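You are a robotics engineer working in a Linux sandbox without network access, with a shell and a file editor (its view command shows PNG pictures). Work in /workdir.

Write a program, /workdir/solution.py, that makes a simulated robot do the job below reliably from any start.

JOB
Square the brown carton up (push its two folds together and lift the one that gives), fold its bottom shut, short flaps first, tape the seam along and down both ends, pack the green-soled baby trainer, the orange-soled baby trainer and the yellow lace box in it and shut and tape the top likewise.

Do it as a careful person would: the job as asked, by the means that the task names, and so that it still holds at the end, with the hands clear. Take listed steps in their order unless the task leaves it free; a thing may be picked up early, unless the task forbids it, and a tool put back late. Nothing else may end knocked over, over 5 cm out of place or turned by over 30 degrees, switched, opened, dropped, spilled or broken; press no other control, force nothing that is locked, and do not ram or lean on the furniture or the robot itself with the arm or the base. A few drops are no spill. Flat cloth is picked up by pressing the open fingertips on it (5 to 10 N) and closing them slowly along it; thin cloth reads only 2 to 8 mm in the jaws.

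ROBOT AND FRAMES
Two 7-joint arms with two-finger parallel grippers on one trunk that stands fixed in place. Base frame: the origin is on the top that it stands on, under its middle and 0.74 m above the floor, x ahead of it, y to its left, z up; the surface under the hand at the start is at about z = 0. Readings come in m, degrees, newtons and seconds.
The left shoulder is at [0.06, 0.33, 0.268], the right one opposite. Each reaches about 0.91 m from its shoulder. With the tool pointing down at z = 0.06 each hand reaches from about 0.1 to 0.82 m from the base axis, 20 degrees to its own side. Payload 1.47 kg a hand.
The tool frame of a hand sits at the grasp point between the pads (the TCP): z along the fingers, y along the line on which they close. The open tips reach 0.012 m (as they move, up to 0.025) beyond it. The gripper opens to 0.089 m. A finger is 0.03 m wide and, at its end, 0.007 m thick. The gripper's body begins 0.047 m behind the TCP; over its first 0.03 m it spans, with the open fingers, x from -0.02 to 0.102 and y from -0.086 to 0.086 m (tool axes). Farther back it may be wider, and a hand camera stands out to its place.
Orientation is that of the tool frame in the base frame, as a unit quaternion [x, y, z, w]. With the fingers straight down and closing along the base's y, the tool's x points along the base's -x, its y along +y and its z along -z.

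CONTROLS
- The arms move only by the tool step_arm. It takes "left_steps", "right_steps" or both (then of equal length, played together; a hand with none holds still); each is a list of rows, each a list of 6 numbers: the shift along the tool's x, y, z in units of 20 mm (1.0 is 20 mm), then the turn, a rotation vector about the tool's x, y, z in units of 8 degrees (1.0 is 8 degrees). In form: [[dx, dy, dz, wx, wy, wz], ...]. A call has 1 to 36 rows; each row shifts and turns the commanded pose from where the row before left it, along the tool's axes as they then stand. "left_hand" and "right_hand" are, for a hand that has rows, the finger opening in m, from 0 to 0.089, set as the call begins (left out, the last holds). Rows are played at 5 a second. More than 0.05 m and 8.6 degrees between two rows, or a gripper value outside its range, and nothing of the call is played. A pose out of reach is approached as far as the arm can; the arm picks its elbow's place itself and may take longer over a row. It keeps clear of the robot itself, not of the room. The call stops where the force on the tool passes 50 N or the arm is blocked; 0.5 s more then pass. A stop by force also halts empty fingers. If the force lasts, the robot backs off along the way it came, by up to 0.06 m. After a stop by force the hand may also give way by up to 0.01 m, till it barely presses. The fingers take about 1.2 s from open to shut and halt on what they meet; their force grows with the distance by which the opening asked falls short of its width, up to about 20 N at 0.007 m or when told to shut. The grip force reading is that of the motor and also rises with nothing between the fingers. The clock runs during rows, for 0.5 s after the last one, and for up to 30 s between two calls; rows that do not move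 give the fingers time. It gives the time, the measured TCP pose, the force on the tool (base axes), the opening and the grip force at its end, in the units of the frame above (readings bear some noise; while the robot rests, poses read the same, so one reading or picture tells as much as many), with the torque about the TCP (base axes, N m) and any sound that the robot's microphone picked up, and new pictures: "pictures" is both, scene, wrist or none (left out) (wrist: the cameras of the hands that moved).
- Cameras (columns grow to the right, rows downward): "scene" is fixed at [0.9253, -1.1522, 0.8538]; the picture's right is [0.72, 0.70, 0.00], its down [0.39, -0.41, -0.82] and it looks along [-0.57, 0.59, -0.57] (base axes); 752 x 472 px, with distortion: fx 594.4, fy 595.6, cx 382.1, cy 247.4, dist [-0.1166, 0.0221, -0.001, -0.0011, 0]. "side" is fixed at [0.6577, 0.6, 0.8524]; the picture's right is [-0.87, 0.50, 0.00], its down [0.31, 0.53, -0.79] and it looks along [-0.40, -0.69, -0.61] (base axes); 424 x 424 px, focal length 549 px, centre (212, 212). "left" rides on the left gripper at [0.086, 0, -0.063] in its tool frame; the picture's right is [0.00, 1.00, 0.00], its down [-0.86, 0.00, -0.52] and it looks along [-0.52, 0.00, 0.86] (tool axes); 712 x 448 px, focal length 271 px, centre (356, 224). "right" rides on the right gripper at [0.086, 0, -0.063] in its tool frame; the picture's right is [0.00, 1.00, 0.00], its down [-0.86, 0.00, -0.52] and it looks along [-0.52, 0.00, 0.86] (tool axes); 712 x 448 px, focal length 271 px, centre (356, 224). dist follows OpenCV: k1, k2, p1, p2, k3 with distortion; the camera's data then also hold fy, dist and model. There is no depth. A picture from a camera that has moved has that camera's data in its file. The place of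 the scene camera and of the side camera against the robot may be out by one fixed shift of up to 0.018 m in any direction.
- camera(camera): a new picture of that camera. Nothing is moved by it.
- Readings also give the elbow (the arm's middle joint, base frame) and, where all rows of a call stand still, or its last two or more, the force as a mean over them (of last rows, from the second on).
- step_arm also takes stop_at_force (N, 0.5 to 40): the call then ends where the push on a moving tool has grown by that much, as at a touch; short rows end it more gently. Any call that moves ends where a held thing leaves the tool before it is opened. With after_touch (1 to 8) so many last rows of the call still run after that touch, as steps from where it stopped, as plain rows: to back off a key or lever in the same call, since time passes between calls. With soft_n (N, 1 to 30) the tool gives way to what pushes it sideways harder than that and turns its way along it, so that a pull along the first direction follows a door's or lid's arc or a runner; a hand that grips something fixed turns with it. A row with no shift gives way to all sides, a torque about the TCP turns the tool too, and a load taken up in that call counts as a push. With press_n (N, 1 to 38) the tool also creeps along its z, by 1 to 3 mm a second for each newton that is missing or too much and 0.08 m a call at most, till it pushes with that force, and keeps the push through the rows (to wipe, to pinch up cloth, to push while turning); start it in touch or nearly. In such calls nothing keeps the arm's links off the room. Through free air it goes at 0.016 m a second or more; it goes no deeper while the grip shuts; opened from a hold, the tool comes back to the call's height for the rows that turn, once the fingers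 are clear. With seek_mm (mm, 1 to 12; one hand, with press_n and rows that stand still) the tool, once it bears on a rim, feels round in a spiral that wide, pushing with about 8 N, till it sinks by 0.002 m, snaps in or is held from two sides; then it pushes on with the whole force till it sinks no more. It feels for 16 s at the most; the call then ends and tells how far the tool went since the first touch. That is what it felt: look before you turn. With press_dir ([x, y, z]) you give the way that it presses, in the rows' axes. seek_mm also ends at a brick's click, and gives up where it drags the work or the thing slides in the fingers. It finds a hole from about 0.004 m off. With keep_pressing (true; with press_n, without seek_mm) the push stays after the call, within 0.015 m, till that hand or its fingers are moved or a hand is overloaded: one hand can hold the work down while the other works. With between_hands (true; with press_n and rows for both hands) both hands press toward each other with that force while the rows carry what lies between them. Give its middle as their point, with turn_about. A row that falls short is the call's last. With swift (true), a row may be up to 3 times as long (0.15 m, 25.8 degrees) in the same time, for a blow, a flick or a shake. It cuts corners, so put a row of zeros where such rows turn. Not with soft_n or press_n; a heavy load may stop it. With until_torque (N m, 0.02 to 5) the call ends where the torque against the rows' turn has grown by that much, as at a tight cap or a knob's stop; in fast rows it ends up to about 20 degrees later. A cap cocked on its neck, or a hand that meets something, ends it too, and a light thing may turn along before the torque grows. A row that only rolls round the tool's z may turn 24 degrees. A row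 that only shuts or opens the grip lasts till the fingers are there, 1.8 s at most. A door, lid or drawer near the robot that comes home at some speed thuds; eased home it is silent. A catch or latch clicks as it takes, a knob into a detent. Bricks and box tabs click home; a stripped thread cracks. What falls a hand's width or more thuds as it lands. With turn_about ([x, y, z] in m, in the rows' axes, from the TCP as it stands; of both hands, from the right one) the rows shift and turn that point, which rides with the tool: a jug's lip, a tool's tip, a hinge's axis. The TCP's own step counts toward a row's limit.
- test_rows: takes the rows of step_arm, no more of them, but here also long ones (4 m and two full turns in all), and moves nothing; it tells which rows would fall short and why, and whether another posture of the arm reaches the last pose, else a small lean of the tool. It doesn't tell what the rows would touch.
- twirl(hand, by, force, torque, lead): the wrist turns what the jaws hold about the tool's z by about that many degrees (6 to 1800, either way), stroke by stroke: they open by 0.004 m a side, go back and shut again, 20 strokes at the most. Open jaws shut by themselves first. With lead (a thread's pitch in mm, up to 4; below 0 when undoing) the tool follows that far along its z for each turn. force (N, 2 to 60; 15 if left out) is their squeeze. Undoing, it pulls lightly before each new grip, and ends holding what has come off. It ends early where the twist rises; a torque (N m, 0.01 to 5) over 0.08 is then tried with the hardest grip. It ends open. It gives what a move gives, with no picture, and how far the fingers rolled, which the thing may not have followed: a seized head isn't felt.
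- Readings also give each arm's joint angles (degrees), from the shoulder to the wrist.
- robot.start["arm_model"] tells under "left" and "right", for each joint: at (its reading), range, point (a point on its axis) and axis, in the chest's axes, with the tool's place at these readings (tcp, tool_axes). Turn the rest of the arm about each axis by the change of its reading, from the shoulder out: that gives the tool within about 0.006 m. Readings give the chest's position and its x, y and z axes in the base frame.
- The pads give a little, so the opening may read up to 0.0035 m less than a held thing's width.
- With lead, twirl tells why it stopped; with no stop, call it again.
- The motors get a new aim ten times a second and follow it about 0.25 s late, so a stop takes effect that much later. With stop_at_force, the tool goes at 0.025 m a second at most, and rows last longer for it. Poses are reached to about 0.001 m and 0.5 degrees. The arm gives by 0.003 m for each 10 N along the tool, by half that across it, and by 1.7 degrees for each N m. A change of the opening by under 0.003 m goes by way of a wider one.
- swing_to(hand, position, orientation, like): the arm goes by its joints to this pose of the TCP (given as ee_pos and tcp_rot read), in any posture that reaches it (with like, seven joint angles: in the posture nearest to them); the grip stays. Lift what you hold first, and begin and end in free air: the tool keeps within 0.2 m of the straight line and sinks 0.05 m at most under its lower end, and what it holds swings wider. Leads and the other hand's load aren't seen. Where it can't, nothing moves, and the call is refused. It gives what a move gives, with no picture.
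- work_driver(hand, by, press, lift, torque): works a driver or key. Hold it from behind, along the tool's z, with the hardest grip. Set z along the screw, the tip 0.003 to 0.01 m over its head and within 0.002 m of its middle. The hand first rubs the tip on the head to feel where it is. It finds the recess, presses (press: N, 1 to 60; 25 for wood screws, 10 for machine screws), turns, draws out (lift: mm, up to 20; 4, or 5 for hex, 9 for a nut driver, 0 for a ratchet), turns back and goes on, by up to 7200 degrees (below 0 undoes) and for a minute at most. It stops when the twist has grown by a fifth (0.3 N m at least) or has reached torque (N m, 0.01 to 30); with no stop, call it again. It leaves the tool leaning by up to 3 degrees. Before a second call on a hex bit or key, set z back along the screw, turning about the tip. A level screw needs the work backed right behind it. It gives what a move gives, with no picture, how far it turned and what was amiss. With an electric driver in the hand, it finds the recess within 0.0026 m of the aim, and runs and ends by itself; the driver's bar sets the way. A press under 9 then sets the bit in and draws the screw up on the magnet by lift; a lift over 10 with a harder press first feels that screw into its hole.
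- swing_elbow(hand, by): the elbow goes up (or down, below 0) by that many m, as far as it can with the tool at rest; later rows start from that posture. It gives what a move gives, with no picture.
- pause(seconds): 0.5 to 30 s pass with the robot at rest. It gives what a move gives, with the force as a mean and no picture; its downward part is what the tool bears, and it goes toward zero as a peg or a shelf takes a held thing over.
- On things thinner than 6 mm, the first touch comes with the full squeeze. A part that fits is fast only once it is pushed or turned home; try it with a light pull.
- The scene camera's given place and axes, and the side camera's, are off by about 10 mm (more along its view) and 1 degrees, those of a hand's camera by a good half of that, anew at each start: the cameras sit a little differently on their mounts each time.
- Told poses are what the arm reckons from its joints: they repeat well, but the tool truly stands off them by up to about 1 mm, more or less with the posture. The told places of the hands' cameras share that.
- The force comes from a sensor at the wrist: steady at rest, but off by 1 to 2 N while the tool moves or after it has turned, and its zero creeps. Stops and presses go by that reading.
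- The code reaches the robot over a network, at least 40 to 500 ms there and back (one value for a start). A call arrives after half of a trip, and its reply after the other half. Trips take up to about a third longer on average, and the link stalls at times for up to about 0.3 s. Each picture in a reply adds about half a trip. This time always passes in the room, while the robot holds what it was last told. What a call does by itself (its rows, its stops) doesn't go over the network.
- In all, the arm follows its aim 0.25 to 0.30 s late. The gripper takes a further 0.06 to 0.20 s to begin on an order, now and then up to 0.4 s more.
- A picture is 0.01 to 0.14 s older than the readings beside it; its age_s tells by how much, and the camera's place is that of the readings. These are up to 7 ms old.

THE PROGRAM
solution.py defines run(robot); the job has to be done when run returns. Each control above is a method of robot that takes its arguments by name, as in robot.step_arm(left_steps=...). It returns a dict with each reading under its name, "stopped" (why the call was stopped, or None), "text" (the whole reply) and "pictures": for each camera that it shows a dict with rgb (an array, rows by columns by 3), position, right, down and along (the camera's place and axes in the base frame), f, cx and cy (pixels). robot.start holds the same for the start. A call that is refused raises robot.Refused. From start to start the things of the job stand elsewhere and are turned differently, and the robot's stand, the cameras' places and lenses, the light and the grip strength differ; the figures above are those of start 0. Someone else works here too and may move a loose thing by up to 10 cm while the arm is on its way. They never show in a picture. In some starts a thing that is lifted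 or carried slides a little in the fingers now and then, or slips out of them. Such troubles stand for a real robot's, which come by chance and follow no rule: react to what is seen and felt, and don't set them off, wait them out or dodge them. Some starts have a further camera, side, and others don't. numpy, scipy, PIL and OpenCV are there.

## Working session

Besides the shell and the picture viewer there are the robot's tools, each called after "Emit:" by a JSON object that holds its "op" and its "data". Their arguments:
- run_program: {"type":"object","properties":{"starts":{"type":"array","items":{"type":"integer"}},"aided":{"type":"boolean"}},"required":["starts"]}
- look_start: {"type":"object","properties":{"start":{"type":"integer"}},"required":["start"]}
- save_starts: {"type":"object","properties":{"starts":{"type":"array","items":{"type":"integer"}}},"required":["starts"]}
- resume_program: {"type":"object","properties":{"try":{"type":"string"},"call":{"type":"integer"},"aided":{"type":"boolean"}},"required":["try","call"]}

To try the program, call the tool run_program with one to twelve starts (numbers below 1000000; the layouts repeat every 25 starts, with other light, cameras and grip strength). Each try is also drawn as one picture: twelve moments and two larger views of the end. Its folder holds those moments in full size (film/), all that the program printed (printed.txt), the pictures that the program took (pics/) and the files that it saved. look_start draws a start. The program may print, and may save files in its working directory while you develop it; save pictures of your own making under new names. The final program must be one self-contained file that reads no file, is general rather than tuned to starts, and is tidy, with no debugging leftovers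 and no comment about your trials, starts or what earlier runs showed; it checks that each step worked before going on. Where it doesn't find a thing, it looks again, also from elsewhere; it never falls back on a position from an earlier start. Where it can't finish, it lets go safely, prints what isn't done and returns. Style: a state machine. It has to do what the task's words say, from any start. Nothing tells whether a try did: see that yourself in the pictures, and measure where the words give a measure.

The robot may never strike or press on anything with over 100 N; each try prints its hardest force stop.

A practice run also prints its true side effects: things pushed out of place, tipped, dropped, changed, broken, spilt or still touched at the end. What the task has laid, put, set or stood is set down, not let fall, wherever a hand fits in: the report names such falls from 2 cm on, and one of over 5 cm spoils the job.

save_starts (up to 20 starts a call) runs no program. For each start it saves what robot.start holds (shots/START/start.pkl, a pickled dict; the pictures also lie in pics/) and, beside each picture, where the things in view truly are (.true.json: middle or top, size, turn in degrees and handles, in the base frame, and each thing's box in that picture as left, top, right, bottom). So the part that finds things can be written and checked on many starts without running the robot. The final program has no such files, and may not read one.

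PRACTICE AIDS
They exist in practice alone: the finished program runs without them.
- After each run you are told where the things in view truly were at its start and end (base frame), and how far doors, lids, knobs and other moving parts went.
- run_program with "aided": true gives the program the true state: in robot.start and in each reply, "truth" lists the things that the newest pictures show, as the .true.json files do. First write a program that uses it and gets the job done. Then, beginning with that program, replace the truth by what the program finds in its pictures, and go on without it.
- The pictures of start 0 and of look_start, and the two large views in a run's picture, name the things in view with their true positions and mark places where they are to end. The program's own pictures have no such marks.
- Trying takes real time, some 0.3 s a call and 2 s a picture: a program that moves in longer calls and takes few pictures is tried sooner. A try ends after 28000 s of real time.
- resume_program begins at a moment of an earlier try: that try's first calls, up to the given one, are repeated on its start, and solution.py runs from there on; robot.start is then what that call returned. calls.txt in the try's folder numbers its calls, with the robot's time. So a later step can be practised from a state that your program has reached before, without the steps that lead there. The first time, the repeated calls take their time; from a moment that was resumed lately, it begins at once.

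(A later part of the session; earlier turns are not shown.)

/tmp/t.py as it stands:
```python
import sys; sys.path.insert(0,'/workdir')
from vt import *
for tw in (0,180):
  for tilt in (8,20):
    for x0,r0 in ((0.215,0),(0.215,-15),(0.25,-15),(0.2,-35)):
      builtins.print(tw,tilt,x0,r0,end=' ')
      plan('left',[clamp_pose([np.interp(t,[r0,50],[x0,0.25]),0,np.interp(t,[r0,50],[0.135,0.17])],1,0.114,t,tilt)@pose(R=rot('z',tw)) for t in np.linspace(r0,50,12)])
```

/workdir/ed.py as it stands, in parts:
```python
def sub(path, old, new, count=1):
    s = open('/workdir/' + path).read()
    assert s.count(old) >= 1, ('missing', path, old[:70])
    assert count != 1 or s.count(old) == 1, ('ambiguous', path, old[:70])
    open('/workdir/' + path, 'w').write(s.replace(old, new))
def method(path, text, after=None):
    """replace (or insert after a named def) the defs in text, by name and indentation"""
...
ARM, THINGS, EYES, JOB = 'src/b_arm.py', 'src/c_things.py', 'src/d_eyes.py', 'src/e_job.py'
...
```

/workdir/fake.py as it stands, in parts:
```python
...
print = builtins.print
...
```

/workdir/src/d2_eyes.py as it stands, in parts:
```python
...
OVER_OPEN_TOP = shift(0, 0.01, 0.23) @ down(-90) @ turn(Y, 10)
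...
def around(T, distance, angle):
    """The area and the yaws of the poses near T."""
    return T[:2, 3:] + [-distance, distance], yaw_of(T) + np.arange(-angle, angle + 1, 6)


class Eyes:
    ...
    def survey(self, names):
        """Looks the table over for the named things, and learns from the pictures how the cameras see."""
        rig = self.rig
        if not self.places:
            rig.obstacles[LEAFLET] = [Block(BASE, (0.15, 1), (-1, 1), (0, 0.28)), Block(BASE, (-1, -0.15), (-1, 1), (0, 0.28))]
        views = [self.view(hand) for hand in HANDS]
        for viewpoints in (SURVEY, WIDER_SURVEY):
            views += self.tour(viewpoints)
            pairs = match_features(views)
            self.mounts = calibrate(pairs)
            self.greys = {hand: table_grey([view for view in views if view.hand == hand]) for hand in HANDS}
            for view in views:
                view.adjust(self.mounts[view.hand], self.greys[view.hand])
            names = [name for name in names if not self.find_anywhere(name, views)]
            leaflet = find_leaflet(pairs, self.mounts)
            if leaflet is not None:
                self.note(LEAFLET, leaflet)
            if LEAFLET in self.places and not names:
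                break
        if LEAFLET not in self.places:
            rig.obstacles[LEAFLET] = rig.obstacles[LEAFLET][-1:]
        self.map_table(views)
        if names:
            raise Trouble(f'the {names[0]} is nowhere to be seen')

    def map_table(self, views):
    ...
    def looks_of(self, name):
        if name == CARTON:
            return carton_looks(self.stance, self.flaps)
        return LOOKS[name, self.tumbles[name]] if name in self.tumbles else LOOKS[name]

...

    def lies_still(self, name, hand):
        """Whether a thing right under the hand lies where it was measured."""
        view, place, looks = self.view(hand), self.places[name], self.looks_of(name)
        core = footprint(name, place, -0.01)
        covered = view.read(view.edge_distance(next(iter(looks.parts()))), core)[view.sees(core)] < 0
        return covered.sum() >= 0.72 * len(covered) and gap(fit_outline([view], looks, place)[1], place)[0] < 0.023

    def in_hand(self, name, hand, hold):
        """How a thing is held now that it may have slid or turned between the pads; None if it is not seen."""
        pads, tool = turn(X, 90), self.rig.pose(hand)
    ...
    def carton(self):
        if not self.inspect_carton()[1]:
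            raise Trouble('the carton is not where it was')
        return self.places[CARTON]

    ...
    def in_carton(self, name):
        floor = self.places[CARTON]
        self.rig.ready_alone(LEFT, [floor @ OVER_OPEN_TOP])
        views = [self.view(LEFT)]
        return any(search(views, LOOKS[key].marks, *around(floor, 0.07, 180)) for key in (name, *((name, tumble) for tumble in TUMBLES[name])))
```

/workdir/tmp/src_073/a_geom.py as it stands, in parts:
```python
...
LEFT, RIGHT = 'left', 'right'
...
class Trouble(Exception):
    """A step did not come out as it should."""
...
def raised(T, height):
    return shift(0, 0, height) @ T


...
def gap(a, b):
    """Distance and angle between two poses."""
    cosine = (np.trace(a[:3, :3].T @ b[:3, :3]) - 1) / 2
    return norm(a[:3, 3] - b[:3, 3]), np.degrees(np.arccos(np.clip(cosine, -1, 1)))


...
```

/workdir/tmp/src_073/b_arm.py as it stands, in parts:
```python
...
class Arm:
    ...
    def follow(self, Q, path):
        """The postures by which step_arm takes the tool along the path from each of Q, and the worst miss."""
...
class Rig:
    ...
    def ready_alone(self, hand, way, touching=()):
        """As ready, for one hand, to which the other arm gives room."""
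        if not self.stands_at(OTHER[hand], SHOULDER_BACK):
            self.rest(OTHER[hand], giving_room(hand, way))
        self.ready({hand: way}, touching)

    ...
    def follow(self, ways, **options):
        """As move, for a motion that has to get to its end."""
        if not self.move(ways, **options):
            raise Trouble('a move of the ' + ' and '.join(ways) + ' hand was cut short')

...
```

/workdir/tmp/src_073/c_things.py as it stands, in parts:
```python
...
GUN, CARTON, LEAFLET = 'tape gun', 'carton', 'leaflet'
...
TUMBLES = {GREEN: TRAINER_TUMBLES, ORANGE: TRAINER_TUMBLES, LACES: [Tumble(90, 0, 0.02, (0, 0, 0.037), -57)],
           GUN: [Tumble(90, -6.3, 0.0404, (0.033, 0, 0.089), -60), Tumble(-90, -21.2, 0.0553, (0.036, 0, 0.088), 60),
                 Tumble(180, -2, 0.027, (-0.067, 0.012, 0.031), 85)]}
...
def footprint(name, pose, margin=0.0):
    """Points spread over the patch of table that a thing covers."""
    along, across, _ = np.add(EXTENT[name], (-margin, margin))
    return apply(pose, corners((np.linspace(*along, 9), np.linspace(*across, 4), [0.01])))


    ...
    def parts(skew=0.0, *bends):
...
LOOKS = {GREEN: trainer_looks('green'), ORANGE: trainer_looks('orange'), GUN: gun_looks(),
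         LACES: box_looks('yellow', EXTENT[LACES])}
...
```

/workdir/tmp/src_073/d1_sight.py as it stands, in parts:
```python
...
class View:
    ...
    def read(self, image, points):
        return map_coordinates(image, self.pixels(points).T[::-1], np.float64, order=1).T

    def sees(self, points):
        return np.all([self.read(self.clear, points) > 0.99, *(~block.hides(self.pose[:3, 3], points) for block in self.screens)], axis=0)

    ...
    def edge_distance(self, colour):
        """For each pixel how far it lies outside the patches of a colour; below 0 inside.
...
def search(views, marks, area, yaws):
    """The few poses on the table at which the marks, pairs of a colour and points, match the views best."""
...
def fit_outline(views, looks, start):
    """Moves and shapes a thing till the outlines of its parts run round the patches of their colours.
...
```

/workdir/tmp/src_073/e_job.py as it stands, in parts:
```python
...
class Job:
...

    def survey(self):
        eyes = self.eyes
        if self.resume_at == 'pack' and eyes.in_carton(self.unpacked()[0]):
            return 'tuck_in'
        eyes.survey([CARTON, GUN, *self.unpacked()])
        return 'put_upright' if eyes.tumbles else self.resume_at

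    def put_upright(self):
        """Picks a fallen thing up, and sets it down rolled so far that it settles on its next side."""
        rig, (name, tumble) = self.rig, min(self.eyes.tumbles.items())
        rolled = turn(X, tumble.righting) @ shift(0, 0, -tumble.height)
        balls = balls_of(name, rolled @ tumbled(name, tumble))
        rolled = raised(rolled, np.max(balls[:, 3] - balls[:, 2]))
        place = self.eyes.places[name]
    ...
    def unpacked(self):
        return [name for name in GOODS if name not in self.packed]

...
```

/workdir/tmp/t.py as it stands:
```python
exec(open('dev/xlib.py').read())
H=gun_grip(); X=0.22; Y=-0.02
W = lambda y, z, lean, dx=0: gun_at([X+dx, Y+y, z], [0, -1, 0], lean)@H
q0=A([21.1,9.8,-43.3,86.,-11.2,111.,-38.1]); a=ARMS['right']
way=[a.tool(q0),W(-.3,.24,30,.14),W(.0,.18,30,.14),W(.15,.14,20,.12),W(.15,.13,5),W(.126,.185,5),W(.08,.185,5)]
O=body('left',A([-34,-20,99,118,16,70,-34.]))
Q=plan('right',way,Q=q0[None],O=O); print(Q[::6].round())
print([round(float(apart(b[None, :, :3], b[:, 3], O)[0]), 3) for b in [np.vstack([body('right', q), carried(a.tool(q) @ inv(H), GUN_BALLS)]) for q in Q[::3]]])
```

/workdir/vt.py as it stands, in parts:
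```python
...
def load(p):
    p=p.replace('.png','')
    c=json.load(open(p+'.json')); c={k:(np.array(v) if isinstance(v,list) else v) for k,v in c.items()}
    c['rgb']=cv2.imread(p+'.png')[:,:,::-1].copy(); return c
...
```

```bash
cd /workdir && cat src/e_job.py | sed -n 471,930p
```

```text
        rig, (name, hand, _) = self.rig, self.held
        self.check_hold()
        if rig.move({hand: [raised(T, 0.012)]}, step=0.0055, stop_at_force=10):
            rig.touch(hand, raised(T, -0.006), 2.5)
        if rig.pose(hand)[2, 3] > T[2, 3] + leeway:
            raise Trouble(f'the {name} does not go all the way down')

    def leave_at(self, spot):
        rig, (name, hand, hold) = self.rig, self.held
        way = approach(spot @ hold)
        self.let_go(self.opening(name))
        self.eyes.note(name, spot)
        rig.follow({hand: way[-2:-1]})
        self.eyes.spot(name, hand)
        rig.follow({hand: way[:1]})

    def slide(self, name, target, holds, opening):
        """Slides a thing to the target under the fingertips, set on it as one of the holds says."""
        rig, place = self.rig, self.eyes.places[name]
        rig.grip(both(lambda hand: opening))
        ways = [[raised(place @ hold, 0.07), *(T @ hold for T in shuffle(place, target))] for hold in holds]
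        _, hand, index = rig.choose(ways, [name])
        if not hand:
            raise Trouble(f'no hand gets at the {name}')
        rig.ready_alone(hand, ways[index], [name])
        way = ways[index][1:]
        rig.follow({hand: [raised(way[0], 0.012)]}, step=0.01)
        if not rig.touch(hand, raised(way[0], -0.012), 5):
            raise Trouble(f'the fingers do not meet the {name}')
        way = [raised(T, rig.aim[hand][2, 3] - T[2, 3] - 0.002) for T in way]
        rig.follow({hand: way[:1]}, settle=1)
        rig.follow({hand: way[1:]}, step=0.008, angle=3, settle=1)
        rig.follow({hand: [raised(way[-1], 0.09)]})
        self.eyes.note(name, target)

    def ease_leaflet_back(self):
        """Pushes each end of the leaflet's foot back a little if it reaches onto the bench."""
        rig, leaflet = self.rig, self.eyes.places.get(LEAFLET)
        foot = np.outer(np.linspace(-0.5, 0.5, 15), Y) * LEAFLET_WIDTH + 0.01 * Z
        if leaflet is None or nearest([BENCH], apply(leaflet, foot)) > 0:
            return 'place_sheet'
        line = min(BENCH_DEPTH, self.home.setdefault(LEAFLET, leaflet)[0, 3] + 0.03)
        rig.grip(both(lambda hand: 0))
        for x, y, _ in sorted(apply(leaflet, foot[[2, -3]]), key=lambda end: end[0]):
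            ways = [[shift(along, y, z) @ turn(Y, -10) @ turn(X, lean) @ down(heading) @ shift(0, 0, -tip_length(0))
                     for along, z in ((x - 0.03, 0.1), (x - 0.03, 0.024), (line + 0.004, 0.024), (line - 0.02, 0.1))]
                    for lean in (0, 30, -30) for heading in (90, -90)]
            _, hand, index = rig.choose(ways, [LEAFLET, CARTON])
            if hand and x < line + 0.01:
                rig.ready_alone(hand, ways[index], [LEAFLET, CARTON])
                rig.follow({hand: ways[index]}, step=0.005, stop_at_force=15)
        self.eyes.note(LEAFLET, on_table(line + 0.001, leaflet[1, 3]))
        return 'place_sheet'

    # squaring up

    def place_sheet(self):
        """Slides the flat carton to where both hands can reach its folds."""
        sheet = self.eyes.carton()
        if near(sheet, SQUARING_SPOT, 0.008, 2.5):
            return 'square_up'
        holds = [shift(x, y - WIDTH / 2, HEIGHT[FLAT] + tip_length(OPEN)) @ down(heading)
                 for x, y in ((0, 0), (0, 0.04), (0.02, 0.08), (0.02, 0.12)) for heading in (90, -90)]
        self.slide(CARTON, sheet_way(sheet)[1], holds, OPEN)
        return 'place_sheet'

    def square_up(self):
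        """Pushes the folds together, lifts the one that gives, and bends it past square so that it stays."""
        rig = self.rig
        sheet = self.eyes.places[CARTON]

        def frame(angle):
            return sheet @ shift(0, np.interp(angle, [30, 75], [0, -0.085]), 0)

        def stop(angle, away=0.0):
            return frame(angle) @ edge_on(LEFT, (0, LENGTH / 2 + away, np.interp(angle, [35, 88], [0.002, 0.016])),
                                          np.interp(angle, [35, 88], [0, 27]))

        def lifter(angle, away=0.0, press=0.0):
            fold = (0, -LENGTH / 2 - WIDTH * cos(angle) - away, CARD + WIDTH * sin(angle) - press)
            tilt, overlap = np.interp(angle, [10, 60], [10, 20]), np.interp(angle, [10, 60, 80], [0.005, 0.02, 0.026])
            return (frame(angle) @ shift(fold) @ turn(Y, np.interp(angle, [30, 80], [12, 0])) @ turn(X, tilt) @ down(0)
                    @ shift(0, -OPEN / 2, overlap - tip_length(OPEN)))

        rising = np.arange(10, 89, 6)
        rig.grip({LEFT: 0.03, RIGHT: OPEN})
        rig.ready({LEFT: [raised(stop(2, 0.012), 0.08), stop(2, 0.012)] + [stop(a) for a in rising],
                   RIGHT: [raised(lifter(2, 0.015), 0.08), lifter(2, 0.015)] + [lifter(a) for a in rising]}, [CARTON])
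        rig.follow({LEFT: [stop(2, 0.012)], RIGHT: [lifter(2, 0.015)]}, step=0.012, settle=1)
        squeeze = 0.006
        for angle in (2, 2, 2, 2.5, 3, 4, 6, 10):
            rig.follow({LEFT: [stop(angle, -squeeze)], RIGHT: [lifter(angle, -squeeze)]}, step=0.003, settle=3)
            squeeze += np.clip((35 + rig.force(RIGHT)[1]) / 2500, -0.002, 0.005)
        easing = [(angle, -squeeze * max(0, 1 - (angle - 10) / 25)) for angle in rising]
        rig.follow({LEFT: [stop(*k) for k in easing], RIGHT: [lifter(*k) for k in easing]}, step=0.005, settle=1)
        for press in np.arange(0.006, 0.016, 0.0015):
            rig.follow({RIGHT: [lifter(88, 0, press)]}, settle=2)
            if rig.force(RIGHT)[2] > 9:
                break
        else:
            raise Trouble('the carton did not open')
        rig.follow({LEFT: [raised(stop(88, 0.02), 0.05), raised(stop(88, 0.06), 0.2)]})
        rig.follow({RIGHT: [lifter(angle, 0, press) for angle in range(93, 134, 5)]}, step=0.007, settle=12)
        rig.follow({RIGHT: [lifter(angle, 0, press / 2) for angle in range(128, 87, -5)] + [raised(lifter(88, 0.02), 0.08)]},
                   step=0.015)
        self.eyes.confirm(LYING, place=frame(55))
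        return 'stand_up'

    def between_hands(self, way_of):
        """Takes the carton between the hands by its ends. way_of tells each hand's way at a distance from the middle."""
        rig = self.rig
        wide, tight = END + 0.018, END - 0.0035
        coming = both(lambda hand: [raised(way_of(hand, wide)[0], 0.07), way_of(hand, wide)[0]])
        leaving = both(lambda hand: [way_of(hand, wide)[-1], raised(way_of(hand, wide + 0.015)[-1], 0.11)])
        rig.grip(both(lambda hand: 0.022))
        rig.ready(both(lambda hand: coming[hand] + way_of(hand, tight) + leaving[hand]), [CARTON])
        rig.follow(coming, settle=2)
        slack = rig.force(LEFT)[1] - rig.force(RIGHT)[1]
        rig.follow(both(lambda hand: way_of(hand, tight)[:1]), step=0.003, settle=3)
        squeeze = (rig.force(LEFT)[1] - rig.force(RIGHT)[1] - slack) / 2
        if squeeze < 2:
            raise Trouble('the carton is not between the hands')
        tight -= (11 - squeeze) / 3000
        rig.follow(both(lambda hand: way_of(hand, tight)), step=0.01, angle=4, settle=1)
        rig.follow(leaving, step=0.008)

    def centred_carton(self):
        """Measures the standing carton, after sliding it back to its spot if it has strayed."""
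        carton = self.eyes.carton()
        if near(carton, STANDING_SPOT, 0.011, 3.5):
            return carton
        height = HEIGHT[self.eyes.stance] - 0.03
        self.between_hands(lambda hand, reach: [T @ edge_on(hand, (0, SIDE[hand] * reach, height), 12, 15) for T in (carton, STANDING_SPOT)])
        self.eyes.note(CARTON, STANDING_SPOT)
        return self.eyes.carton()

    def tip_over(self, stance, next_stance, pin, drift=BASE):
        """Takes the carton between the hands by its ends and tips it a quarter turn away from the robot.

        pin is where the fingers hold it: how far behind the edge it tips over, and how high. The hands
        turn it in the air till the pin is past that edge, then set the edge down and let it pivot.
        They allow for the drift that the carton has afterwards, as it settles and is worked on.
        """
        edge = self.eyes.places[CARTON] @ shift(REACH[stance], 0, 0)
        last_edge = STANDING_SPOT @ inv(drift) @ shift(-REACH[next_stance], 0, 0)
        carried = np.degrees(np.arctan2(*pin)) + 17
        first_roll = 46 - carried

        def hold(hand, edge, angle, reach):
            point = apply(turn(Y, angle), (-pin[0], SIDE[hand] * reach, pin[1]))
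            return edge @ edge_on(hand, point, 12, np.interp(angle, [0, carried, 90], [first_roll, 46, 25]))

        def tipping(hand, reach):
            stages = np.r_[np.linspace(0, carried, 5), np.linspace(carried, 90, 7)]
            drawn_in = np.r_[0, 0.06, 0.26, 0.6, np.full(5, 0.9), 0.92, 0.96, 1]
            heights = np.r_[0.015, np.full(4, 0.022), np.linspace(-0.001, -0.002, 7)]
            return [hold(hand, raised(blend(edge, last_edge, share), z), angle, reach)
                    for angle, share, z in zip(stages, drawn_in, heights)]

        self.between_hands(tipping)
        self.eyes.confirm(next_stance, None if next_stance == ON_SIDE else (0, 0), STANDING_SPOT)

    def stand_up(self):
        self.tip_over(LYING, INVERTED, (0.097, 0.135), on_table(0, 0, 4))
        return 'fold_short_flaps'

    def lay_on_side(self):
        self.tip_over(INVERTED, ON_SIDE, (0.075, 0.138))
        return 'set_upright'

    def set_upright(self):
        self.tip_over(ON_SIDE, UPRIGHT, (0.07, 0.13), on_table(0.008, 0, -3))
        return 'pack'

    def unpacked(self):
        return [name for name in GOODS if name not in self.packed]

    def pack(self):
        rig, hand, name = self.rig, LEFT, self.unpacked()[0]
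        berth, carton = BERTHS[name], self.centred_carton()
        cost, _, hold = self.easiest_hold(name, self.eyes.places[name], berth.holds, [hand])
        if cost > 2 * FAIR:
            self.set_aside(name)
            return 'pack'
        self.pick(name, hand, hold)
        T = berth.tool(carton, hold)
        rig.ready({hand: [raised(T, 0.19), T]}, [CARTON])
        self.lower(T, 0.013)
        self.let_go(rig.width(hand) + 0.014)
        rig.grip({hand: rig.width(hand) - 0.004})
        rig.follow({hand: [raised(T, 0.06)]}, step=0.008)
        rig.follow({hand: [raised(T, 0.19)]})
        return 'tuck_in'

    def tuck_in(self):
        """Checks that a thing is in the carton, and shoves it to the wall to make room for the next."""
        rig, hand, name = self.rig, LEFT, self.unpacked()[0]
        if not self.eyes.in_carton(name):
            raise Trouble(f'the {name} is not in the carton')
        berth = BERTHS[name]
        if berth.shove:
            way = berth.shoving(self.eyes.places[CARTON])
            rig.grip({hand: 0})
            rig.ready({hand: way}, [CARTON])
            if rig.move({hand: way[:2]}, step=0.015) and rig.move({hand: way[2:-1]}, step=0.005, angle=3, stop_at_force=10):
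                rig.grip({hand: berth.shove[-1]})
                rig.grip({hand: 0})
            rig.follow({hand: [raised(rig.aim[hand], 0.24 - rig.aim[hand][2, 3])]})
        self.packed.append(name)
        return 'pack' if self.unpacked() else 'fold_short_flaps'

    def fold_short_flaps(self):
        rig, stance = self.rig, self.eyes.stance
        hinges = raised(self.centred_carton(), HEIGHT[stance] - 2 * CARD)
        tilt, deepest = 25, (155 if stance == INVERTED else 106)

        def pusher(hand, angle, radius=0.062, away=0.0):
            off = CARD + away + max(0, 0.03 * sin(angle - 90 + tilt))
            point = (0, SIDE[hand] * (LENGTH / 2 - radius * sin(angle) + off * cos(angle)), radius * cos(angle) + off * sin(angle))
            return hinges @ edge_on(hand, point, tilt, 5)

        coming = both(lambda hand: [pusher(hand, 0, 0.11, 0.04), pusher(hand, 0, away=0.025)])
        folding = both(lambda hand: [pusher(hand, angle) for angle in np.linspace(0, deepest, 16)])
        leaving = both(lambda hand: [pusher(hand, 90), pusher(hand, 45, away=0.01), pusher(hand, 10, 0.13)])
        rig.grip(both(lambda hand: 0.02))
        rig.ready(both(lambda hand: coming[hand] + folding[hand] + leaving[hand]), [CARTON])
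        rig.follow(coming)
        rig.follow(folding, step=0.007, settle=8)
        rig.follow(leaving, step=0.012)
        self.eyes.confirm(stance, (87 if stance == INVERTED else 54, 0))
        return 'fold_long_flaps' if stance == INVERTED else 'pin_short_flaps'

    def pin_short_flaps(self):
        """Over the goods the short flaps do not stay down, so one hand pins them till the far flap is over them."""
        rig = self.rig
        hinges = raised(self.centred_carton(), HEIGHT[UPRIGHT] - CARD)
        pin = hinges @ shift(-0.03, 0, tip_length(OPEN) - 0.028) @ down(180)

        def pusher(angle, radius=0.05, away=0.0):
            return on_long_flap(LEFT, hinges, angle, radius, away, y=0.05)

        coming = [pusher(0, 0.12, 0.02), pusher(0, away=0.02)]
        folding = [pusher(angle) for angle in range(0, 91, 6)]
        rig.grip({LEFT: 0, RIGHT: OPEN})
        rig.ready({LEFT: coming + folding, RIGHT: [raised(pin, 0.12), pin]}, [CARTON])
        rig.follow({LEFT: coming[1:], RIGHT: [pin]}, step=0.005, stop_at_force=20)
        self.bear_down(RIGHT, pin, 12)
        rig.follow({LEFT: folding}, step=0.007)
        self.bear_down(LEFT, raised(folding[-1], 0.002), 22)
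        rig.follow({RIGHT: [raised(pin, 0.13)]}, step=0.012)
        return 'fold_last_flap'

    def fold_last_flap(self):
        """Folds the near flap while the other hand's push on the far one keeps the carton in place."""
        rig = self.rig
        hinges = raised(self.eyes.places[CARTON], HEIGHT[UPRIGHT] - CARD)

        def pusher(angle, radius=0.055, away=0.0):
            return on_long_flap(RIGHT, hinges, angle, radius, away, y=-0.02)

        coming = [pusher(0, 0.12, 0.02), pusher(0, away=0.02)]
        folding = [pusher(angle) for angle in range(0, 91, 6)]
        leaving = {hand: [shift(SIDE[hand] * 0.02, 0, 0.04) @ T, shift(SIDE[hand] * 0.03, SIDE[hand] * 0.06, 0.13) @ T]
                   for hand, T in ((LEFT, rig.aim[LEFT]), (RIGHT, folding[-1]))}
        rig.grip({RIGHT: 0})
        rig.ready({RIGHT: coming + folding + leaving[RIGHT]}, [CARTON])
        rig.follow({RIGHT: coming})
        rig.follow({RIGHT: folding}, step=0.007, settle=8)
        rig.follow(leaving, step=0.012)
        self.eyes.confirm(UPRIGHT, (87, 47))
        return 'take_gun'

    def fold_long_flaps(self):
        rig = self.rig
        hinges = raised(self.centred_carton(), HEIGHT[INVERTED] - CARD)
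        coming = both(lambda hand: [shift(0, SIDE[hand] * 0.05, 0) @ on_long_flap(hand, hinges, 0, 0.12, 0.02),
                                    on_long_flap(hand, hinges, 0, 0.1, 0.02), on_long_flap(hand, hinges, 0, away=0.02)])
        folding = both(lambda hand: [on_long_flap(hand, hinges, angle) for angle in range(0, 91, 6)])
        leaving = both(lambda hand: [on_long_flap(hand, hinges, 60), on_long_flap(hand, hinges, 30),
                                     shift(0, SIDE[hand] * 0.08, 0) @ on_long_flap(hand, hinges, 10, 0.13)])
        rig.grip(both(lambda hand: 0))
        rig.ready(both(lambda hand: coming[hand] + folding[hand] + leaving[hand]), [CARTON])
        rig.follow(coming)
        rig.follow(folding, step=0.007, settle=8)
        rig.follow(leaving, step=0.012)
        self.eyes.confirm(INVERTED, (87, 47))
        return 'take_gun'

    def easiest_lift(self, place, hold=GUN_HOLD):
        """The cost, and the way in the lying gun's frame, of raising it clear of everything with the right hand."""
        def room(T):
            return nearest(self.others(GUN), apply(place @ T, GUN_BALLS[:, :3]))

        lifts = [gun_lift(back, aside) for back in (0, 0.1, 0.2) for aside in (0, -0.06, 0.06)]
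        ways = [[raised(hold, 0.09), *(lift @ hold)] for lift in np.array(lifts) if min(map(room, lift)) > min(room(BASE) - 0.005, 0.04)]
        cost, hand, index = self.rig.choose([list(place @ way) for way in ways], [GUN], [RIGHT], FAIR)
        return cost, ways[index] if hand else None

    def carry_gun(self, spots):
        """Carries the gun level, by its handle, to one of the spots, or else to where the other hand can take over."""
        holds = grasps_at(GUN_NECK)
        self.carry(GUN, self.easiest_carry(GUN, holds, spots) or self.easiest_carry(GUN, holds, self.spots_near(GUN, RELAY_SPOT)))

    def make_gun_handy(self):
        """Moves the gun if it lies on the bench or is awkward to raise."""
        for _ in range(3):
            place = self.eyes.places[GUN]
            if nearest([BENCH, SQUARING_STRIP], footprint(GUN, place)) > 0.02 and self.easiest_lift(place)[0] < 3 * FAIR:
                return
            self.carry_gun(self.spots_near(GUN, GUN_SPOT, [0]))

    def lay_gun_ready(self):
        self.make_gun_handy()
        return 'ease_leaflet_back'

    def take_gun(self):
        rig, eyes, hand = self.rig, self.eyes, RIGHT
        self.make_gun_handy()
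        self.centred_carton()
        rig.grip({hand: 0.055})
        lift = self.gun_way(GUN_HOLD)
        rig.ready_alone(hand, list(eyes.places[GUN] @ lift), [GUN])
        way = eyes.spot(GUN, hand) @ lift
        rig.follow({hand: way[:2]}, step=0.005, stop_at_force=10)
        self.take_hold(GUN, hand, GUN_HOLD)
        self.slip, self.aside = np.zeros(3), 0.0
        rig.follow({hand: way[2:]}, settle=2)
        self.check_gun()
        return 'hold_flaps'

    def gun_way(self, hold):
        way = self.easiest_lift(self.eyes.places[GUN], hold)[1]
        if way is None:
            raise Trouble('the right hand does not get at the place of the tape gun')
        return way

    def roll_on(self, way, normal, push, give):
        """Rolls the gun along the way, pushing against the normal; returns how often tape was heard to come off the roll.

        give is the hand's yield in m/N.
        """
        rig, ahead = self.rig, list(way)
        rig.follow({RIGHT: [shift(normal * 0.012) @ way[0]]}, step=0.012, settle=4)
        rig.sounds.clear()
        unloaded, depth, deepest = rig.force(RIGHT), -0.004, 0.012 + push * give
        while ahead:
            rig.follow({RIGHT: [shift(-normal * depth) @ ahead[0]]}, step=0.004, settle=3)
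            lack = push - (rig.force(RIGHT) - unloaded) @ normal
            if len(ahead) < len(way) or lack < 0.1 * push or depth == deepest:
                ahead.pop(0)
            depth = min(depth + 0.7 * lack * give, deepest)
        rig.follow({RIGHT: [shift(normal * max(deepest - depth, 0.01)) @ way[-1]]}, step=0.006)
        return rig.sounds.count('rip')

    def tape(self, way, normal, push, give, rips):
        """Tape only takes with the roller on the seam, so a stroke with too few rips is made again to either side."""
        for aside in self.aside + np.array([0, 0.011, -0.011]):
            if self.roll_on([shift(aside, 0, 0) @ T for T in way], normal, push, give) >= rips:
                self.aside = aside
                return
        raise Trouble('the tape does not take')

    def seam(self):
        return Seam(self.eyes.places[CARTON], HEIGHT[self.eyes.stance], self.slip)

    def check_gun(self):
        """Measures how far the roller is out of place because the gun has slid or turned in the fingers."""
        self.check_hold()
        hold = self.eyes.in_hand(*self.held)
        if hold is not None:
            self.slip = apply(GUN_HOLD @ inv(hold), GUN_ROLLER) - GUN_ROLLER
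        if norm(self.slip) > 0.03:
            raise Trouble('the tape gun sits badly in the fingers')

    def bear_down(self, hand, T, force):
        """Lowers the fingers on what lies at T till they press on it with the force."""
        rig = self.rig
        for height in np.arange(-0.002, -0.024, -0.002):
            rig.follow({hand: [raised(T, height)]}, step=0.005, settle=2)
            if rig.force(hand)[2] > force:
                return
        raise Trouble('the fingers do not meet the carton')

    def hold_flaps(self):
        """Brings the gun to the start of the seam, and holds the long flaps shut with the other hand."""
        rig, seam = self.rig, self.seam()
        rig.grip({LEFT: 0})
        rig.ready(seam.rehearsal(), [CARTON])
        rig.follow({LEFT: [seam.ASIDE]})
        rig.follow({RIGHT: seam.crossing}, step=0.015)
        rig.follow({LEFT: seam.over_flaps})
        rig.follow({RIGHT: seam.coming}, step=0.015, settle=1)
        rig.grip({LEFT: OPEN})
        self.bear_down(LEFT, seam.holding, 26)
        self.check_gun()
        return 'tape_first_end'

    def tape_first_end(self):
        seam = self.seam()
        self.tape(seam.first_end, seam.carton[:3, 1], push=4.7, give=0.0025, rips=2)
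        self.rig.follow({RIGHT: [seam.first_edge]}, step=0.008)
        self.tape(seam.along[:2], Z, push=7, give=0.0005, rips=1)
        self.eyes.expect(self.eyes.stance, (90, 90))
        return 'tape_seam'

    def tape_seam(self):
        rig, seam = self.rig, self.seam()
        rig.follow({LEFT: [raised(seam.holding, 0.04)]})
        rig.grip({LEFT: 0})
        rig.follow({LEFT: [seam.ASIDE]})
        self.tape(seam.along[1:], Z, push=7, give=0.0005, rips=9)
        rig.follow({RIGHT: seam.last_edge})
        self.check_hold()
        return 'tape_last_end'

    def tape_last_end(self):
        rig, seam = self.rig, self.seam()
        rig.follow({LEFT: [raised(seam.steadying, 0.03)]})
        rig.grip({LEFT: OPEN})
        self.bear_down(LEFT, seam.steadying, 15)
        self.tape(seam.last_end, -seam.carton[:3, 1], push=4.7, give=0.0012, rips=2)
        rig.follow({RIGHT: [seam.cut]}, step=0.012)
        rig.follow({LEFT: [raised(seam.steadying, 0.12)]})
        if 'snap' not in rig.sounds:
            raise Trouble('the tape is not cut')
        return 'put_gun_down'

    def lay_gun_down(self):
        rig, hand, place = self.rig, RIGHT, self.eyes.places[GUN]
        way = list(place @ self.gun_way(shift(-self.slip[0], 0, 0) @ GUN_HOLD))[::-1]
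        rig.ready_alone(hand, way)
        self.check_hold()
        rig.follow({hand: way[:-1]}, step=0.015, settle=1)
        self.let_go(0.055)
        self.eyes.note(GUN, place)
        rig.follow({hand: way[-1:]})
        self.eyes.spot(GUN, hand)

    def put_gun_down(self):
        if self.held:
            self.lay_gun_down()
        elif self.eyes.stance == INVERTED:
            self.make_gun_handy()
        return 'check_seam'

    def check_seam(self):
        if not self.eyes.seam_taped():
            raise Trouble('the tape does not run along the seam and down both ends')
        self.taped.append(self.eyes.stance)
        return 'lay_on_side' if self.eyes.stance == INVERTED else 'put_gun_back'

    def put_gun_back(self):
        if near(self.eyes.places[GUN], self.home[GUN], 0.03, 15):
            return 'done'
        self.carry_gun([self.home[GUN]])
        return 'put_gun_back'


def run(robot):
    Job(robot).run()
```

```bash
cd /workdir && cat tmp/ls.py; sed -n '/^def search/,/^def fit_outline/p' src/d1_sight.py
```

```text
from vis import *
out=[];ins=[]
for d in sorted(glob.glob('runs/06[56]_*')+glob.glob('runs/07[13]_*'))[int(os.environ['P'])::2]:
  for f in sorted(glob.glob(d+'/see_*_s[ogl]*.pkl')):
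    try: (v,),m=seen(f)
    except Exception: continue
    name=m['name']; place=m['places'][name]; looks=LOOKS[name]
    if TRUE_NAME[name] not in m['truth']: continue
    e=gap(tplace(m['truth'],name),place)[0]; core=footprint(name,place,-.01); edge=v.edge_distance(next(iter(looks.parts())))
    c=v.read(edge,core)[v.sees(core)]<0; q,T,_=fit_outline([v],looks,place)
    out.append((e,c.mean() if len(c) else 1,q,gap(T,place)[0],f[5:]))
  for f in sorted(glob.glob(d+'/see_*_i[ogl]*.pkl')):
    try: (v,),m=seen(f)
    except Exception: continue
    floor=m['places'][CARTON]
    for name in GOODS:
        t=m['truth'].get(TRUE_NAME[name]); 
        if not t: continue
        p=apply(inv(floor),t['centre']); inside=abs(p[0])<.075 and abs(p[1])<.11
        if inside and name!=m['name']: continue
        best=(0,0)
        for key in (name,*((name,tu) for tu in TUMBLES[name])):
            for S in search([v],LOOKS[key].marks,*around(floor,.07,180)):
                sc=np.prod([np.nan_to_num(share_of([v],c,apply(S,P)),nan=.5).mean() for c,P in LOOKS[key].marks])**(1/len(LOOKS[key].marks)); best=max(best,(round(float(sc),2),key==name))
        ins.append((name,bool(inside),best,f[5:]))
pickle.dump((out,ins),open(f'tmp/ls{os.environ["P"]}.pkl','wb'))
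def search(views, marks, area, yaws):
    """The few poses on the table at which the marks, pairs of a colour and points, match the views best."""
    cell = 0.005
    margin = int(max(norm(points[:, :2], axis=1).max() for _, points in marks) / cell) + 2
    xs, ys = (np.arange(low - margin * cell, high + margin * cell, cell) for low, high in area)
    size = len(xs) - 2 * margin, len(ys) - 2 * margin
    scores = np.ones((len(yaws), *size))
    for colour, points in marks:
        shares = share_of(views, colour, np.stack(np.meshgrid(xs, ys, points[:, 2].mean(), indexing='ij'), -1)[:, :, 0])
        shares = cv2.GaussianBlur(np.nan_to_num(shares, nan=0.8 if colour.startswith('not') else 0.2), (0, 0), 0.7)
        for k, yaw in enumerate(yaws):
            offsets = np.round(apply(turn(Z, yaw), points)[:, :2] / cell).astype(int) + margin
            scores[k] *= np.mean([shares[i:i + size[0], j:j + size[1]] for i, j in offsets], 0)
    scores **= 1 / len(marks)
    found, least = [], max(0.45, 0.88 * scores.max())
    while scores.max() > least and len(found) < 4:
        k, i, j = np.unravel_index(scores.argmax(), scores.shape)
        found.append(on_table(xs[i + margin], ys[j + margin], yaws[k]))
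        scores[:, max(i - 15, 0):i + 16, max(j - 15, 0):j + 16] = 0
    return found


def fit_outline(views, looks, start):
```

```bash
cd /workdir && python3 - <<'EOF'
import pickle
out=[];ins=[]
for p in (0,1):
    o,i=pickle.load(open(f'tmp/ls{p}.pkl','rb')); out+=o; ins+=i
def still(c,q,d): return c>=(0.55 if d<0.01 else 0.8) and (d<0.023 or q<0.6)
for e,c,q,d,f in out:
    if still(c,q,d)!=(e<0.02): print(round(e*1000),round(c,2),round(q,2),round(d*1000),f)
print(len(out))
print([x for x in ins if x[1] and not x[2][1]])
EOF
python3 - <<'EOF'
from ed import *
method(EYES,'''    def lies_still(self, name, hand):
        """Whether a thing right under the hand lies where it was measured."""
        view, place, looks = self.view(hand), self.places[name], self.looks_of(name)
        core = footprint(name, place, -0.01)
        covered = view.read(view.edge_distance(next(iter(looks.parts()))), core)[view.sees(core)] < 0
        fit, fitted, _ = fit_outline([view], looks, place)
        drift = gap(fitted, place)[0]
        return covered.sum() >= (0.55 if drift < 0.01 else 0.8) * len(covered) and (drift < 0.023 or fit < 0.6)
''')
method(EYES,'''    def in_carton(self, name, fallen=False):
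        floor = self.places[CARTON]
        self.rig.ready_alone(LEFT, [floor @ OVER_OPEN_TOP])
        views = [self.view(LEFT)]
        keys = [(name, tumble) for tumble in TUMBLES[name]] if fallen else [name]
        return any(search(views, LOOKS[key].marks, *around(floor, 0.07, 180)) for key in keys)
''')
sub(EYES,'''"""Looks the table over for the named things, and learns from the pictures how the cameras see."""''','''"""Looks the table over and learns from the pictures how the cameras see; returns the things not found."""''')
sub(EYES,'''        if names:
            raise Trouble(f'the {names[0]} is nowhere to be seen')
''','''        return names
''')
method(JOB,'''    def survey(self):
        """Looks for everything. What was being packed may have dropped into the carton."""
        eyes = self.eyes
        packing = self.resume_at == 'pack' and self.unpacked()[0]
        if packing and eyes.in_carton(packing):
            return 'tuck_in'
        missing = eyes.survey([CARTON, GUN, *self.unpacked()])
        if missing == [packing] and eyes.in_carton(packing, fallen=True):
            return 'tuck_in'
        if missing:
            raise Trouble(f'the {missing[0]} is nowhere to be seen')
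        return 'put_upright' if eyes.tumbles else self.resume_at
''')
sub(JOB,'''        rig.follow({hand: [raised(T, 0.19)]})
        return 'tuck_in'
''','''        rig.follow({hand: [raised(T, 0.19)]})
        if not self.eyes.in_carton(name):
            raise Trouble(f'the {name} does not stand in the carton')
        return 'tuck_in'
''')
sub(JOB,'''        """Checks that a thing is in the carton, and shoves it to the wall to make room for the next."""
        rig, hand, name = self.rig, LEFT, self.unpacked()[0]
        if not self.eyes.in_carton(name):
            raise Trouble(f'the {name} is not in the carton')
''','''        """Shoves the thing just packed to the wall, to make room for the next."""
        rig, hand, name = self.rig, LEFT, self.unpacked()[0]
''')
EOF
grep -n "in_carton\|\.survey" dev/*.py fake.py | head; cat dev/t.py; R=073 S="25" N=60 W=170 ./lg 'take_gun|gun' | tail -40
```

```text
527
[('green-soled trainer', True, (0.8, False), '065_start14/see_0474_igree.pkl'), ('lace box', True, (0.94, False), '065_start22/see_0458_ilace.pkl'), ('green-soled trainer', True, (0.91, False), '065_start8/see_0674_igree.pkl'), ('green-soled trainer', True, (0.81, False), '073_start44/see_0473_igree.pkl')]
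dev/judge.py:15:_search, _locate, _find, _survey, _inc = search, locate, Eyes.find, Eyes.survey, Eyes.in_carton
dev/judge.py:35:def in_carton(self, name):
dev/judge.py:39:Eyes.view, Eyes.find, Eyes.survey, Eyes.in_carton = view, find, survey, in_carton
fake.py:73:Eyes.view = lambda s, hand: NoView(hand); Eyes.survey = _survey; Eyes.seam_taped = lambda s: s.carton() is not None; Eyes.confirm = lambda s, *a, **k: (s.expect(*a, **k), s.carton()); Eyes.find_anywhere = _any; Eyes.in_carton = lambda s, n: s.rig.ready_alone(LEFT, [s.places[CARTON] @ OVER_OPEN_TOP]) or True; Eyes.lies_still = lambda *a: True; Eyes.in_hand = lambda s, n, h, hold: hold
MAX_STEPS=110; VERBOSE=1
# runs/073_start25
== lay_gun_ready t=188 call 110
== take_gun t=601 call 309
== put_gun_down t=781 call 401
== take_gun t=837 call 435
== put_gun_down t=1022 call 522
== take_gun t=1078 call 556
    plan take_gun 3.3 mut 387 | r 7,30,-33,113,-9,97,155 o/r 107,14 lim 20
== put_gun_down t=1272 call 646
== take_gun t=1330 call 681
    plan take_gun 3.4 mut 388 | r 7,30,-33,112,-8,97,155 o/r 106,13 lim 20
== put_gun_down t=1516 call 768
    plan lay_gun_down 3.7 mut 267 | r -104,-50,-19,137,14,103,70 o/r 84,14 lim 24
== take_gun t=1574 call 803
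    plan take_gun 6.2 mut 274 | r -141,-69,102,110,21,103,120 o/r 72,12 lim 24
== put_gun_down t=1760 call 891
    plan lay_gun_down 6.8 mut 266 | r -106,-51,-17,137,15,104,70 o/r 80,9 lim 24
== take_gun t=1818 call 926
    plan take_gun 8.1 mut 387 | r 6,31,-33,110,-7,98,155 o/r 105,6 lim 20
== put_gun_down t=2026 call 1029
    plan lay_gun_down 10.8 mut 256 | r -101,-54,-20,138,13,103,75 o/r 85,4 lim 21
== take_gun t=2085 call 1064
EXC ['take_gun', 'gun_way'] the right hand does not get at the place of the tape gun
== take_gun t=2218 call 1145
EXC ['take_gun', 'gun_way'] the right hand does not get at the place of the tape gun
== take_gun t=2350 call 1224
EXC ['take_gun', 'gun_way'] the right hand does not get at the place of the tape gun
== take_gun t=2481 call 1303
EXC ['take_gun', 'gun_way'] the right hand does not get at the place of the tape gun
== take_gun t=2611 call 1382
EXC ['take_gun', 'gun_way'] the right hand does not get at the place of the tape gun
== take_gun t=2746 call 1461
EXC ['take_gun', 'gun_way'] the right hand does not get at the place of the tape gun
```

```bash
cd /workdir && cat dev/judge.py | sed -n 25,45p; awk '/== put_gun_down t=2026/,/== take_gun t=2350/' runs/073_start25/log.txt | cut -c1-200 | head -60; sed -n '/    def choose/,/    def ready_alone/p' src/b_arm.py | head -60; grep -n "EASY, FAIR" src/*.py
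```

```text
    global PICS, LAST_VIEW; LAST_VIEW = v = _view(self, hand); PICS += 1; v.n = PICS; return v
def find(self, name, views, area, yaws):
    keep(name, views, name=name, area=area, yaws=yaws)
    ok = _find(self, name, views, area, yaws); e = verr(name, self.places[name], self.stance) if ok else (0, 0, 0)
    odd = not ok or LAST_FIT[0] < .6 or norm(np.subtract(e[:2], (2, -5) if name == GUN else 0)) > 4.5 and SPY.truth or abs(e[2]) > 3
    log('    SEE' if odd else '    see', name[:6], self.stance if name == CARTON else '', *([fmt(self.places[name][:2, 3], 1000), f'{yaw_of(self.places[name]):.0f}'] if ok else ['NO']), f'n{len(LAST_SEARCH)} q{LAST_FIT[0]:.2f} e', fmt(e), fmt(LAST_FIT[2] * ([57] + [1] * 4)[:len(LAST_FIT[2])]) if ok else '', SPY.brief() if name == CARTON and VERBOSE > 1 else '')
    return ok
def survey(self, names):
    try: return _survey(self, names)
    finally: log('    see leaflet', fmt(verr(LEAFLET, self.places[LEAFLET])) if LEAFLET in self.places else None)
def in_carton(self, name):
    ok = _inc(self, name); keep('i' + name, [LAST_VIEW], name=name); t = SPY.truth.get(TRUE_NAME[name], {})
    log('    see' if ok else '    SEE', 'inside', name[:6], ok, f'n{len(LAST_SEARCH)}', fmt(apply(inv(self.places[CARTON]), t.get('centre', (0, 0, 0))), 1000), t.get('tilt')); return ok or LENIENT
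LENIENT = False
Eyes.view, Eyes.find, Eyes.survey, Eyes.in_carton = view, find, survey, in_carton


_fit = fit_outline
def fit_outline(*a):
    global LAST_OUT; LAST_OUT = _fit(*a); return LAST_OUT
_still, _inh = Eyes.lies_still, Eyes.in_hand
== put_gun_down t=2026 call 1029
    plan lay_gun_down 10.8 mut 256 | r -101,-54,-20,138,13,103,75 o/r 85,4 lim 21
  1034 st r 300,-525,112 F -0,0,-1 w22 | 
  1035 st r 322,-526,31 F -0,0,-0 w22 | 
  1036 st r 322,-526,31 F 0,-0,-0 w55 | 
  1037 st r 321,-527,120 F 0,0,-1 w55 | 
    see tape g  208,-528 174 n1 q0.96 e -2,-4,-1  
== check_seam t=2048 call 1038
  1042 st r 255,-169,370 F -3,-2,6 w89 | 
    see carton inverted 271,-35 0 n1 q0.90 e 1,-1,0 -2,-0,1,0,-0 
EXC ['check_seam'] the tape does not run along the seam and down both ends
== back_off t=2057 call 1044
== free_hands t=2057 call 1044
== weigh_up t=2057 call 1044
== survey t=2057 call 1044
    see carton inverted 270,-36 0 n1 q0.89 e 0,-2,0 -2,0,4,0,-2 
    see tape g  207,-527 175 n1 q0.99 e -0,-5,-0  
    see lace b  289,370 15 n1 q0.99 e 2,0,-0  
    see orange  267,281 3 n1 q0.92 e 0,-1,0  
    SEE green-  -6,-691 -63 n1 q0.91 e 6,1,2  
    see leaflet 4,-42,-0
== take_gun t=2085 call 1064
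  1065 st r 245,-586,375 F -3,-4,6 w66 | 
  1068 st r 254,-519,135 F -3,-5,7 w66 | 
    see tape g  207,-526 175 n1 q0.98 e -0,-6,0  
  1070 st r 254,-519,77 F 0,-0,0 w66 | 
  1071 st r 254,-518,35 F 0,1,-0 w66 | 
  1072 st r 254,-518,35 F -0,1,0 w22 | 
  1073 st r 254,-519,135 F 0,-0,-4 w22 | 
  1078 st r 149,-594,135 F 1,7,-9 w22 | 
  1079 st r 148,-594,46 F 0,0,-4 w22 | 
  1080 st r 148,-594,37 F 0,0,-3 w22 |  touch
  1081 st r 148,-594,36 F 0,0,-0 w67 | 
  1082 st r 150,-593,134 F 0,-0,0 w67 | 
    see tape g  190,-572 16 n1 q0.96 e -2,-6,1  
  1084 st r 150,-593,134 F 0,-0,-0 w67 | 
  1087 st r 149,-596,138 F -2,-3,4 w67 | 
    see tape g  190,-569 15 n1 q0.98 e -1,-4,0  
  1089 st r 148,-593,81 F 0,0,-0 w67 | 
  1090 st r 149,-594,38 F -0,-0,-0 w67 | 
  1091 st r 149,-594,38 F -0,-0,-0 w22 | 
  1092 st r 149,-593,139 F 0,-0,-4 w22 | 
  1095 st r 149,-594,138 F 0,0,-4 w22 | 
  1096 st r 149,-594,51 F 0,0,-4 w22 | 
  1097 st r 149,-593,38 F -0,-0,-2 w22 |  touch
  1098 st r 149,-594,38 F -0,-0,0 w66 | 
  1099 st r 149,-594,139 F -0,-0,0 w66 | 
    see tape g  191,-569 15 n1 q0.98 e -0,-4,-0  
  1101 st r 149,-594,139 F -0,-0,0 w66 | 
  1104 st r 149,-592,139 F 0,-0,0 w66 | 
    see tape g  191,-569 15 n1 q0.98 e -0,-4,-0  
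  1106 st r 149,-592,81 F 0,0,0 w66 | 
  1107 st r 149,-592,38 F -0,0,0 w66 | 
  1108 st r 149,-592,38 F 0,0,1 w22 | 
  1109 st r 149,-592,139 F 0,0,-4 w22 | 
  1112 st r 148,-594,138 F 0,0,-4 w22 | 
  1113 st r 148,-593,51 F 0,0,-4 w22 | 
  1114 st r 149,-594,38 F -0,0,-3 w22 |  touch
  1115 st r 149,-594,39 F -0,0,0 w66 | 
  1116 st r 148,-592,139 F 0,-1,0 w66 | 
    def choose(self, ways, touching=(), hands=HANDS, enough=EASY):
        """The first of the ways that one arm follows easily enough while the other gives room, or else
        the least awkward: (cost, hand, index)."""
        best = TOO_AWKWARD, None, None
        for (index, way), hand in itertools.product(enumerate(ways), hands):
            cost = self.plan({hand: way}, touching, giving_room(hand, way), 0.9 * best[0])[0]
            if cost < best[0]:
                best = cost, hand, index
            if cost < enough:
                break
        return best

    def route(self, hand, goal, attempt=0):
        """Postures through which the arm can swing to the goal, or None. Each attempt finds another way.

        Two trees of free swings grow from both ends till they meet. What the hand carries is
        not tipped about the line between the pads, on which it could turn.
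        """
        arm, start = self.arms[hand], self.joints(hand)
        ends = np.array([start, goal])
        at_ends = np.array([*self.clearance(hand, ends), self.spacing(hand, ends)]) - 0.004
        random, berth = np.random.default_rng(attempt), (0, 0.012, 0, 0.025, 0.005)[attempt]
        lever = norm(self.load[hand][:, :3], axis=1).max(initial=0)
        pitches, first, last = arm.pitch(ends), arm.tool(start), arm.tool(goal)

        def free(Q):
            away = np.abs(Q[:, None] - ends).max(2)
            needed = np.minimum((at_ends[:, None] + (0.0002 + berth / 40) * away).min(2), np.add([[0.05], [0.03], [0.06]], berth))
            distances = np.array([*self.clearance(hand, Q), self.spacing(hand, Q)])
            level = norm(arm.frames(Q)[0][:, 7, :2, 1], axis=1)
            tipped = level * (np.abs(arm.pitch(Q) - pitches.mean()) - np.ptp(pitches) / 2)
            return (distances > needed).all(0) & (tipped * lever < 2) & (arm.spare_travel(Q) > min(8, *arm.spare_travel(ends)) - 1)

        def advance(a, b):
            """b, if the arm gets there from a; else a posture well before it is blocked."""
            line = np.linspace(a, b, int(np.abs(a - b).max() / 3) + 2)
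            for k in range(1, len(line), 12):
                blocked = np.flatnonzero(~free(line[k:k + 12]))
                if len(blocked):
                    return line[int(0.7 * (k + blocked[0] - 1))]
            return b

        def over_the_way(scatter, tree):
            """A posture that holds the tool over its straight way."""
            share = np.clip(random.uniform(-0.2, 1.2), 0, 1)
            q = start + share * (goal - start) + random.normal(0, scatter, 7)
            T = blend(first, last, share)
            T[:3, 3] += random.uniform((-1, -1, 0), (1, 1, 2)) * scatter / 250
            yaw, lean = random.normal(0, scatter, 2)
            T[:3, :3] = (turn(Z, yaw / 2) @ turn(np.cross(Z, T[:3, 1]), lean) @ T)[:3, :3]
            return min(arm.postures(T), key=lambda option: norm(option - q), default=q)

        def wrist_high(scatter, tree):
            shares = np.clip(random.uniform(-0.5, 1.5, 2), 0, 1).repeat((4, 3))
            q = start + shares * (goal - start) + random.normal(0, scatter / 2, 7)
            q[[1, 3]] = q[1] * random.uniform(), random.uniform(50, 120)
            return q

        def near_the_tree(scatter, tree):
            return tree[random.integers(len(tree))][-1] + random.normal(0, 1.5 * scatter, 7) * random.integers(2, size=7)
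src/b_arm.py:145:EASY, FAIR, TOO_AWKWARD = 1.3, 3, 25
```

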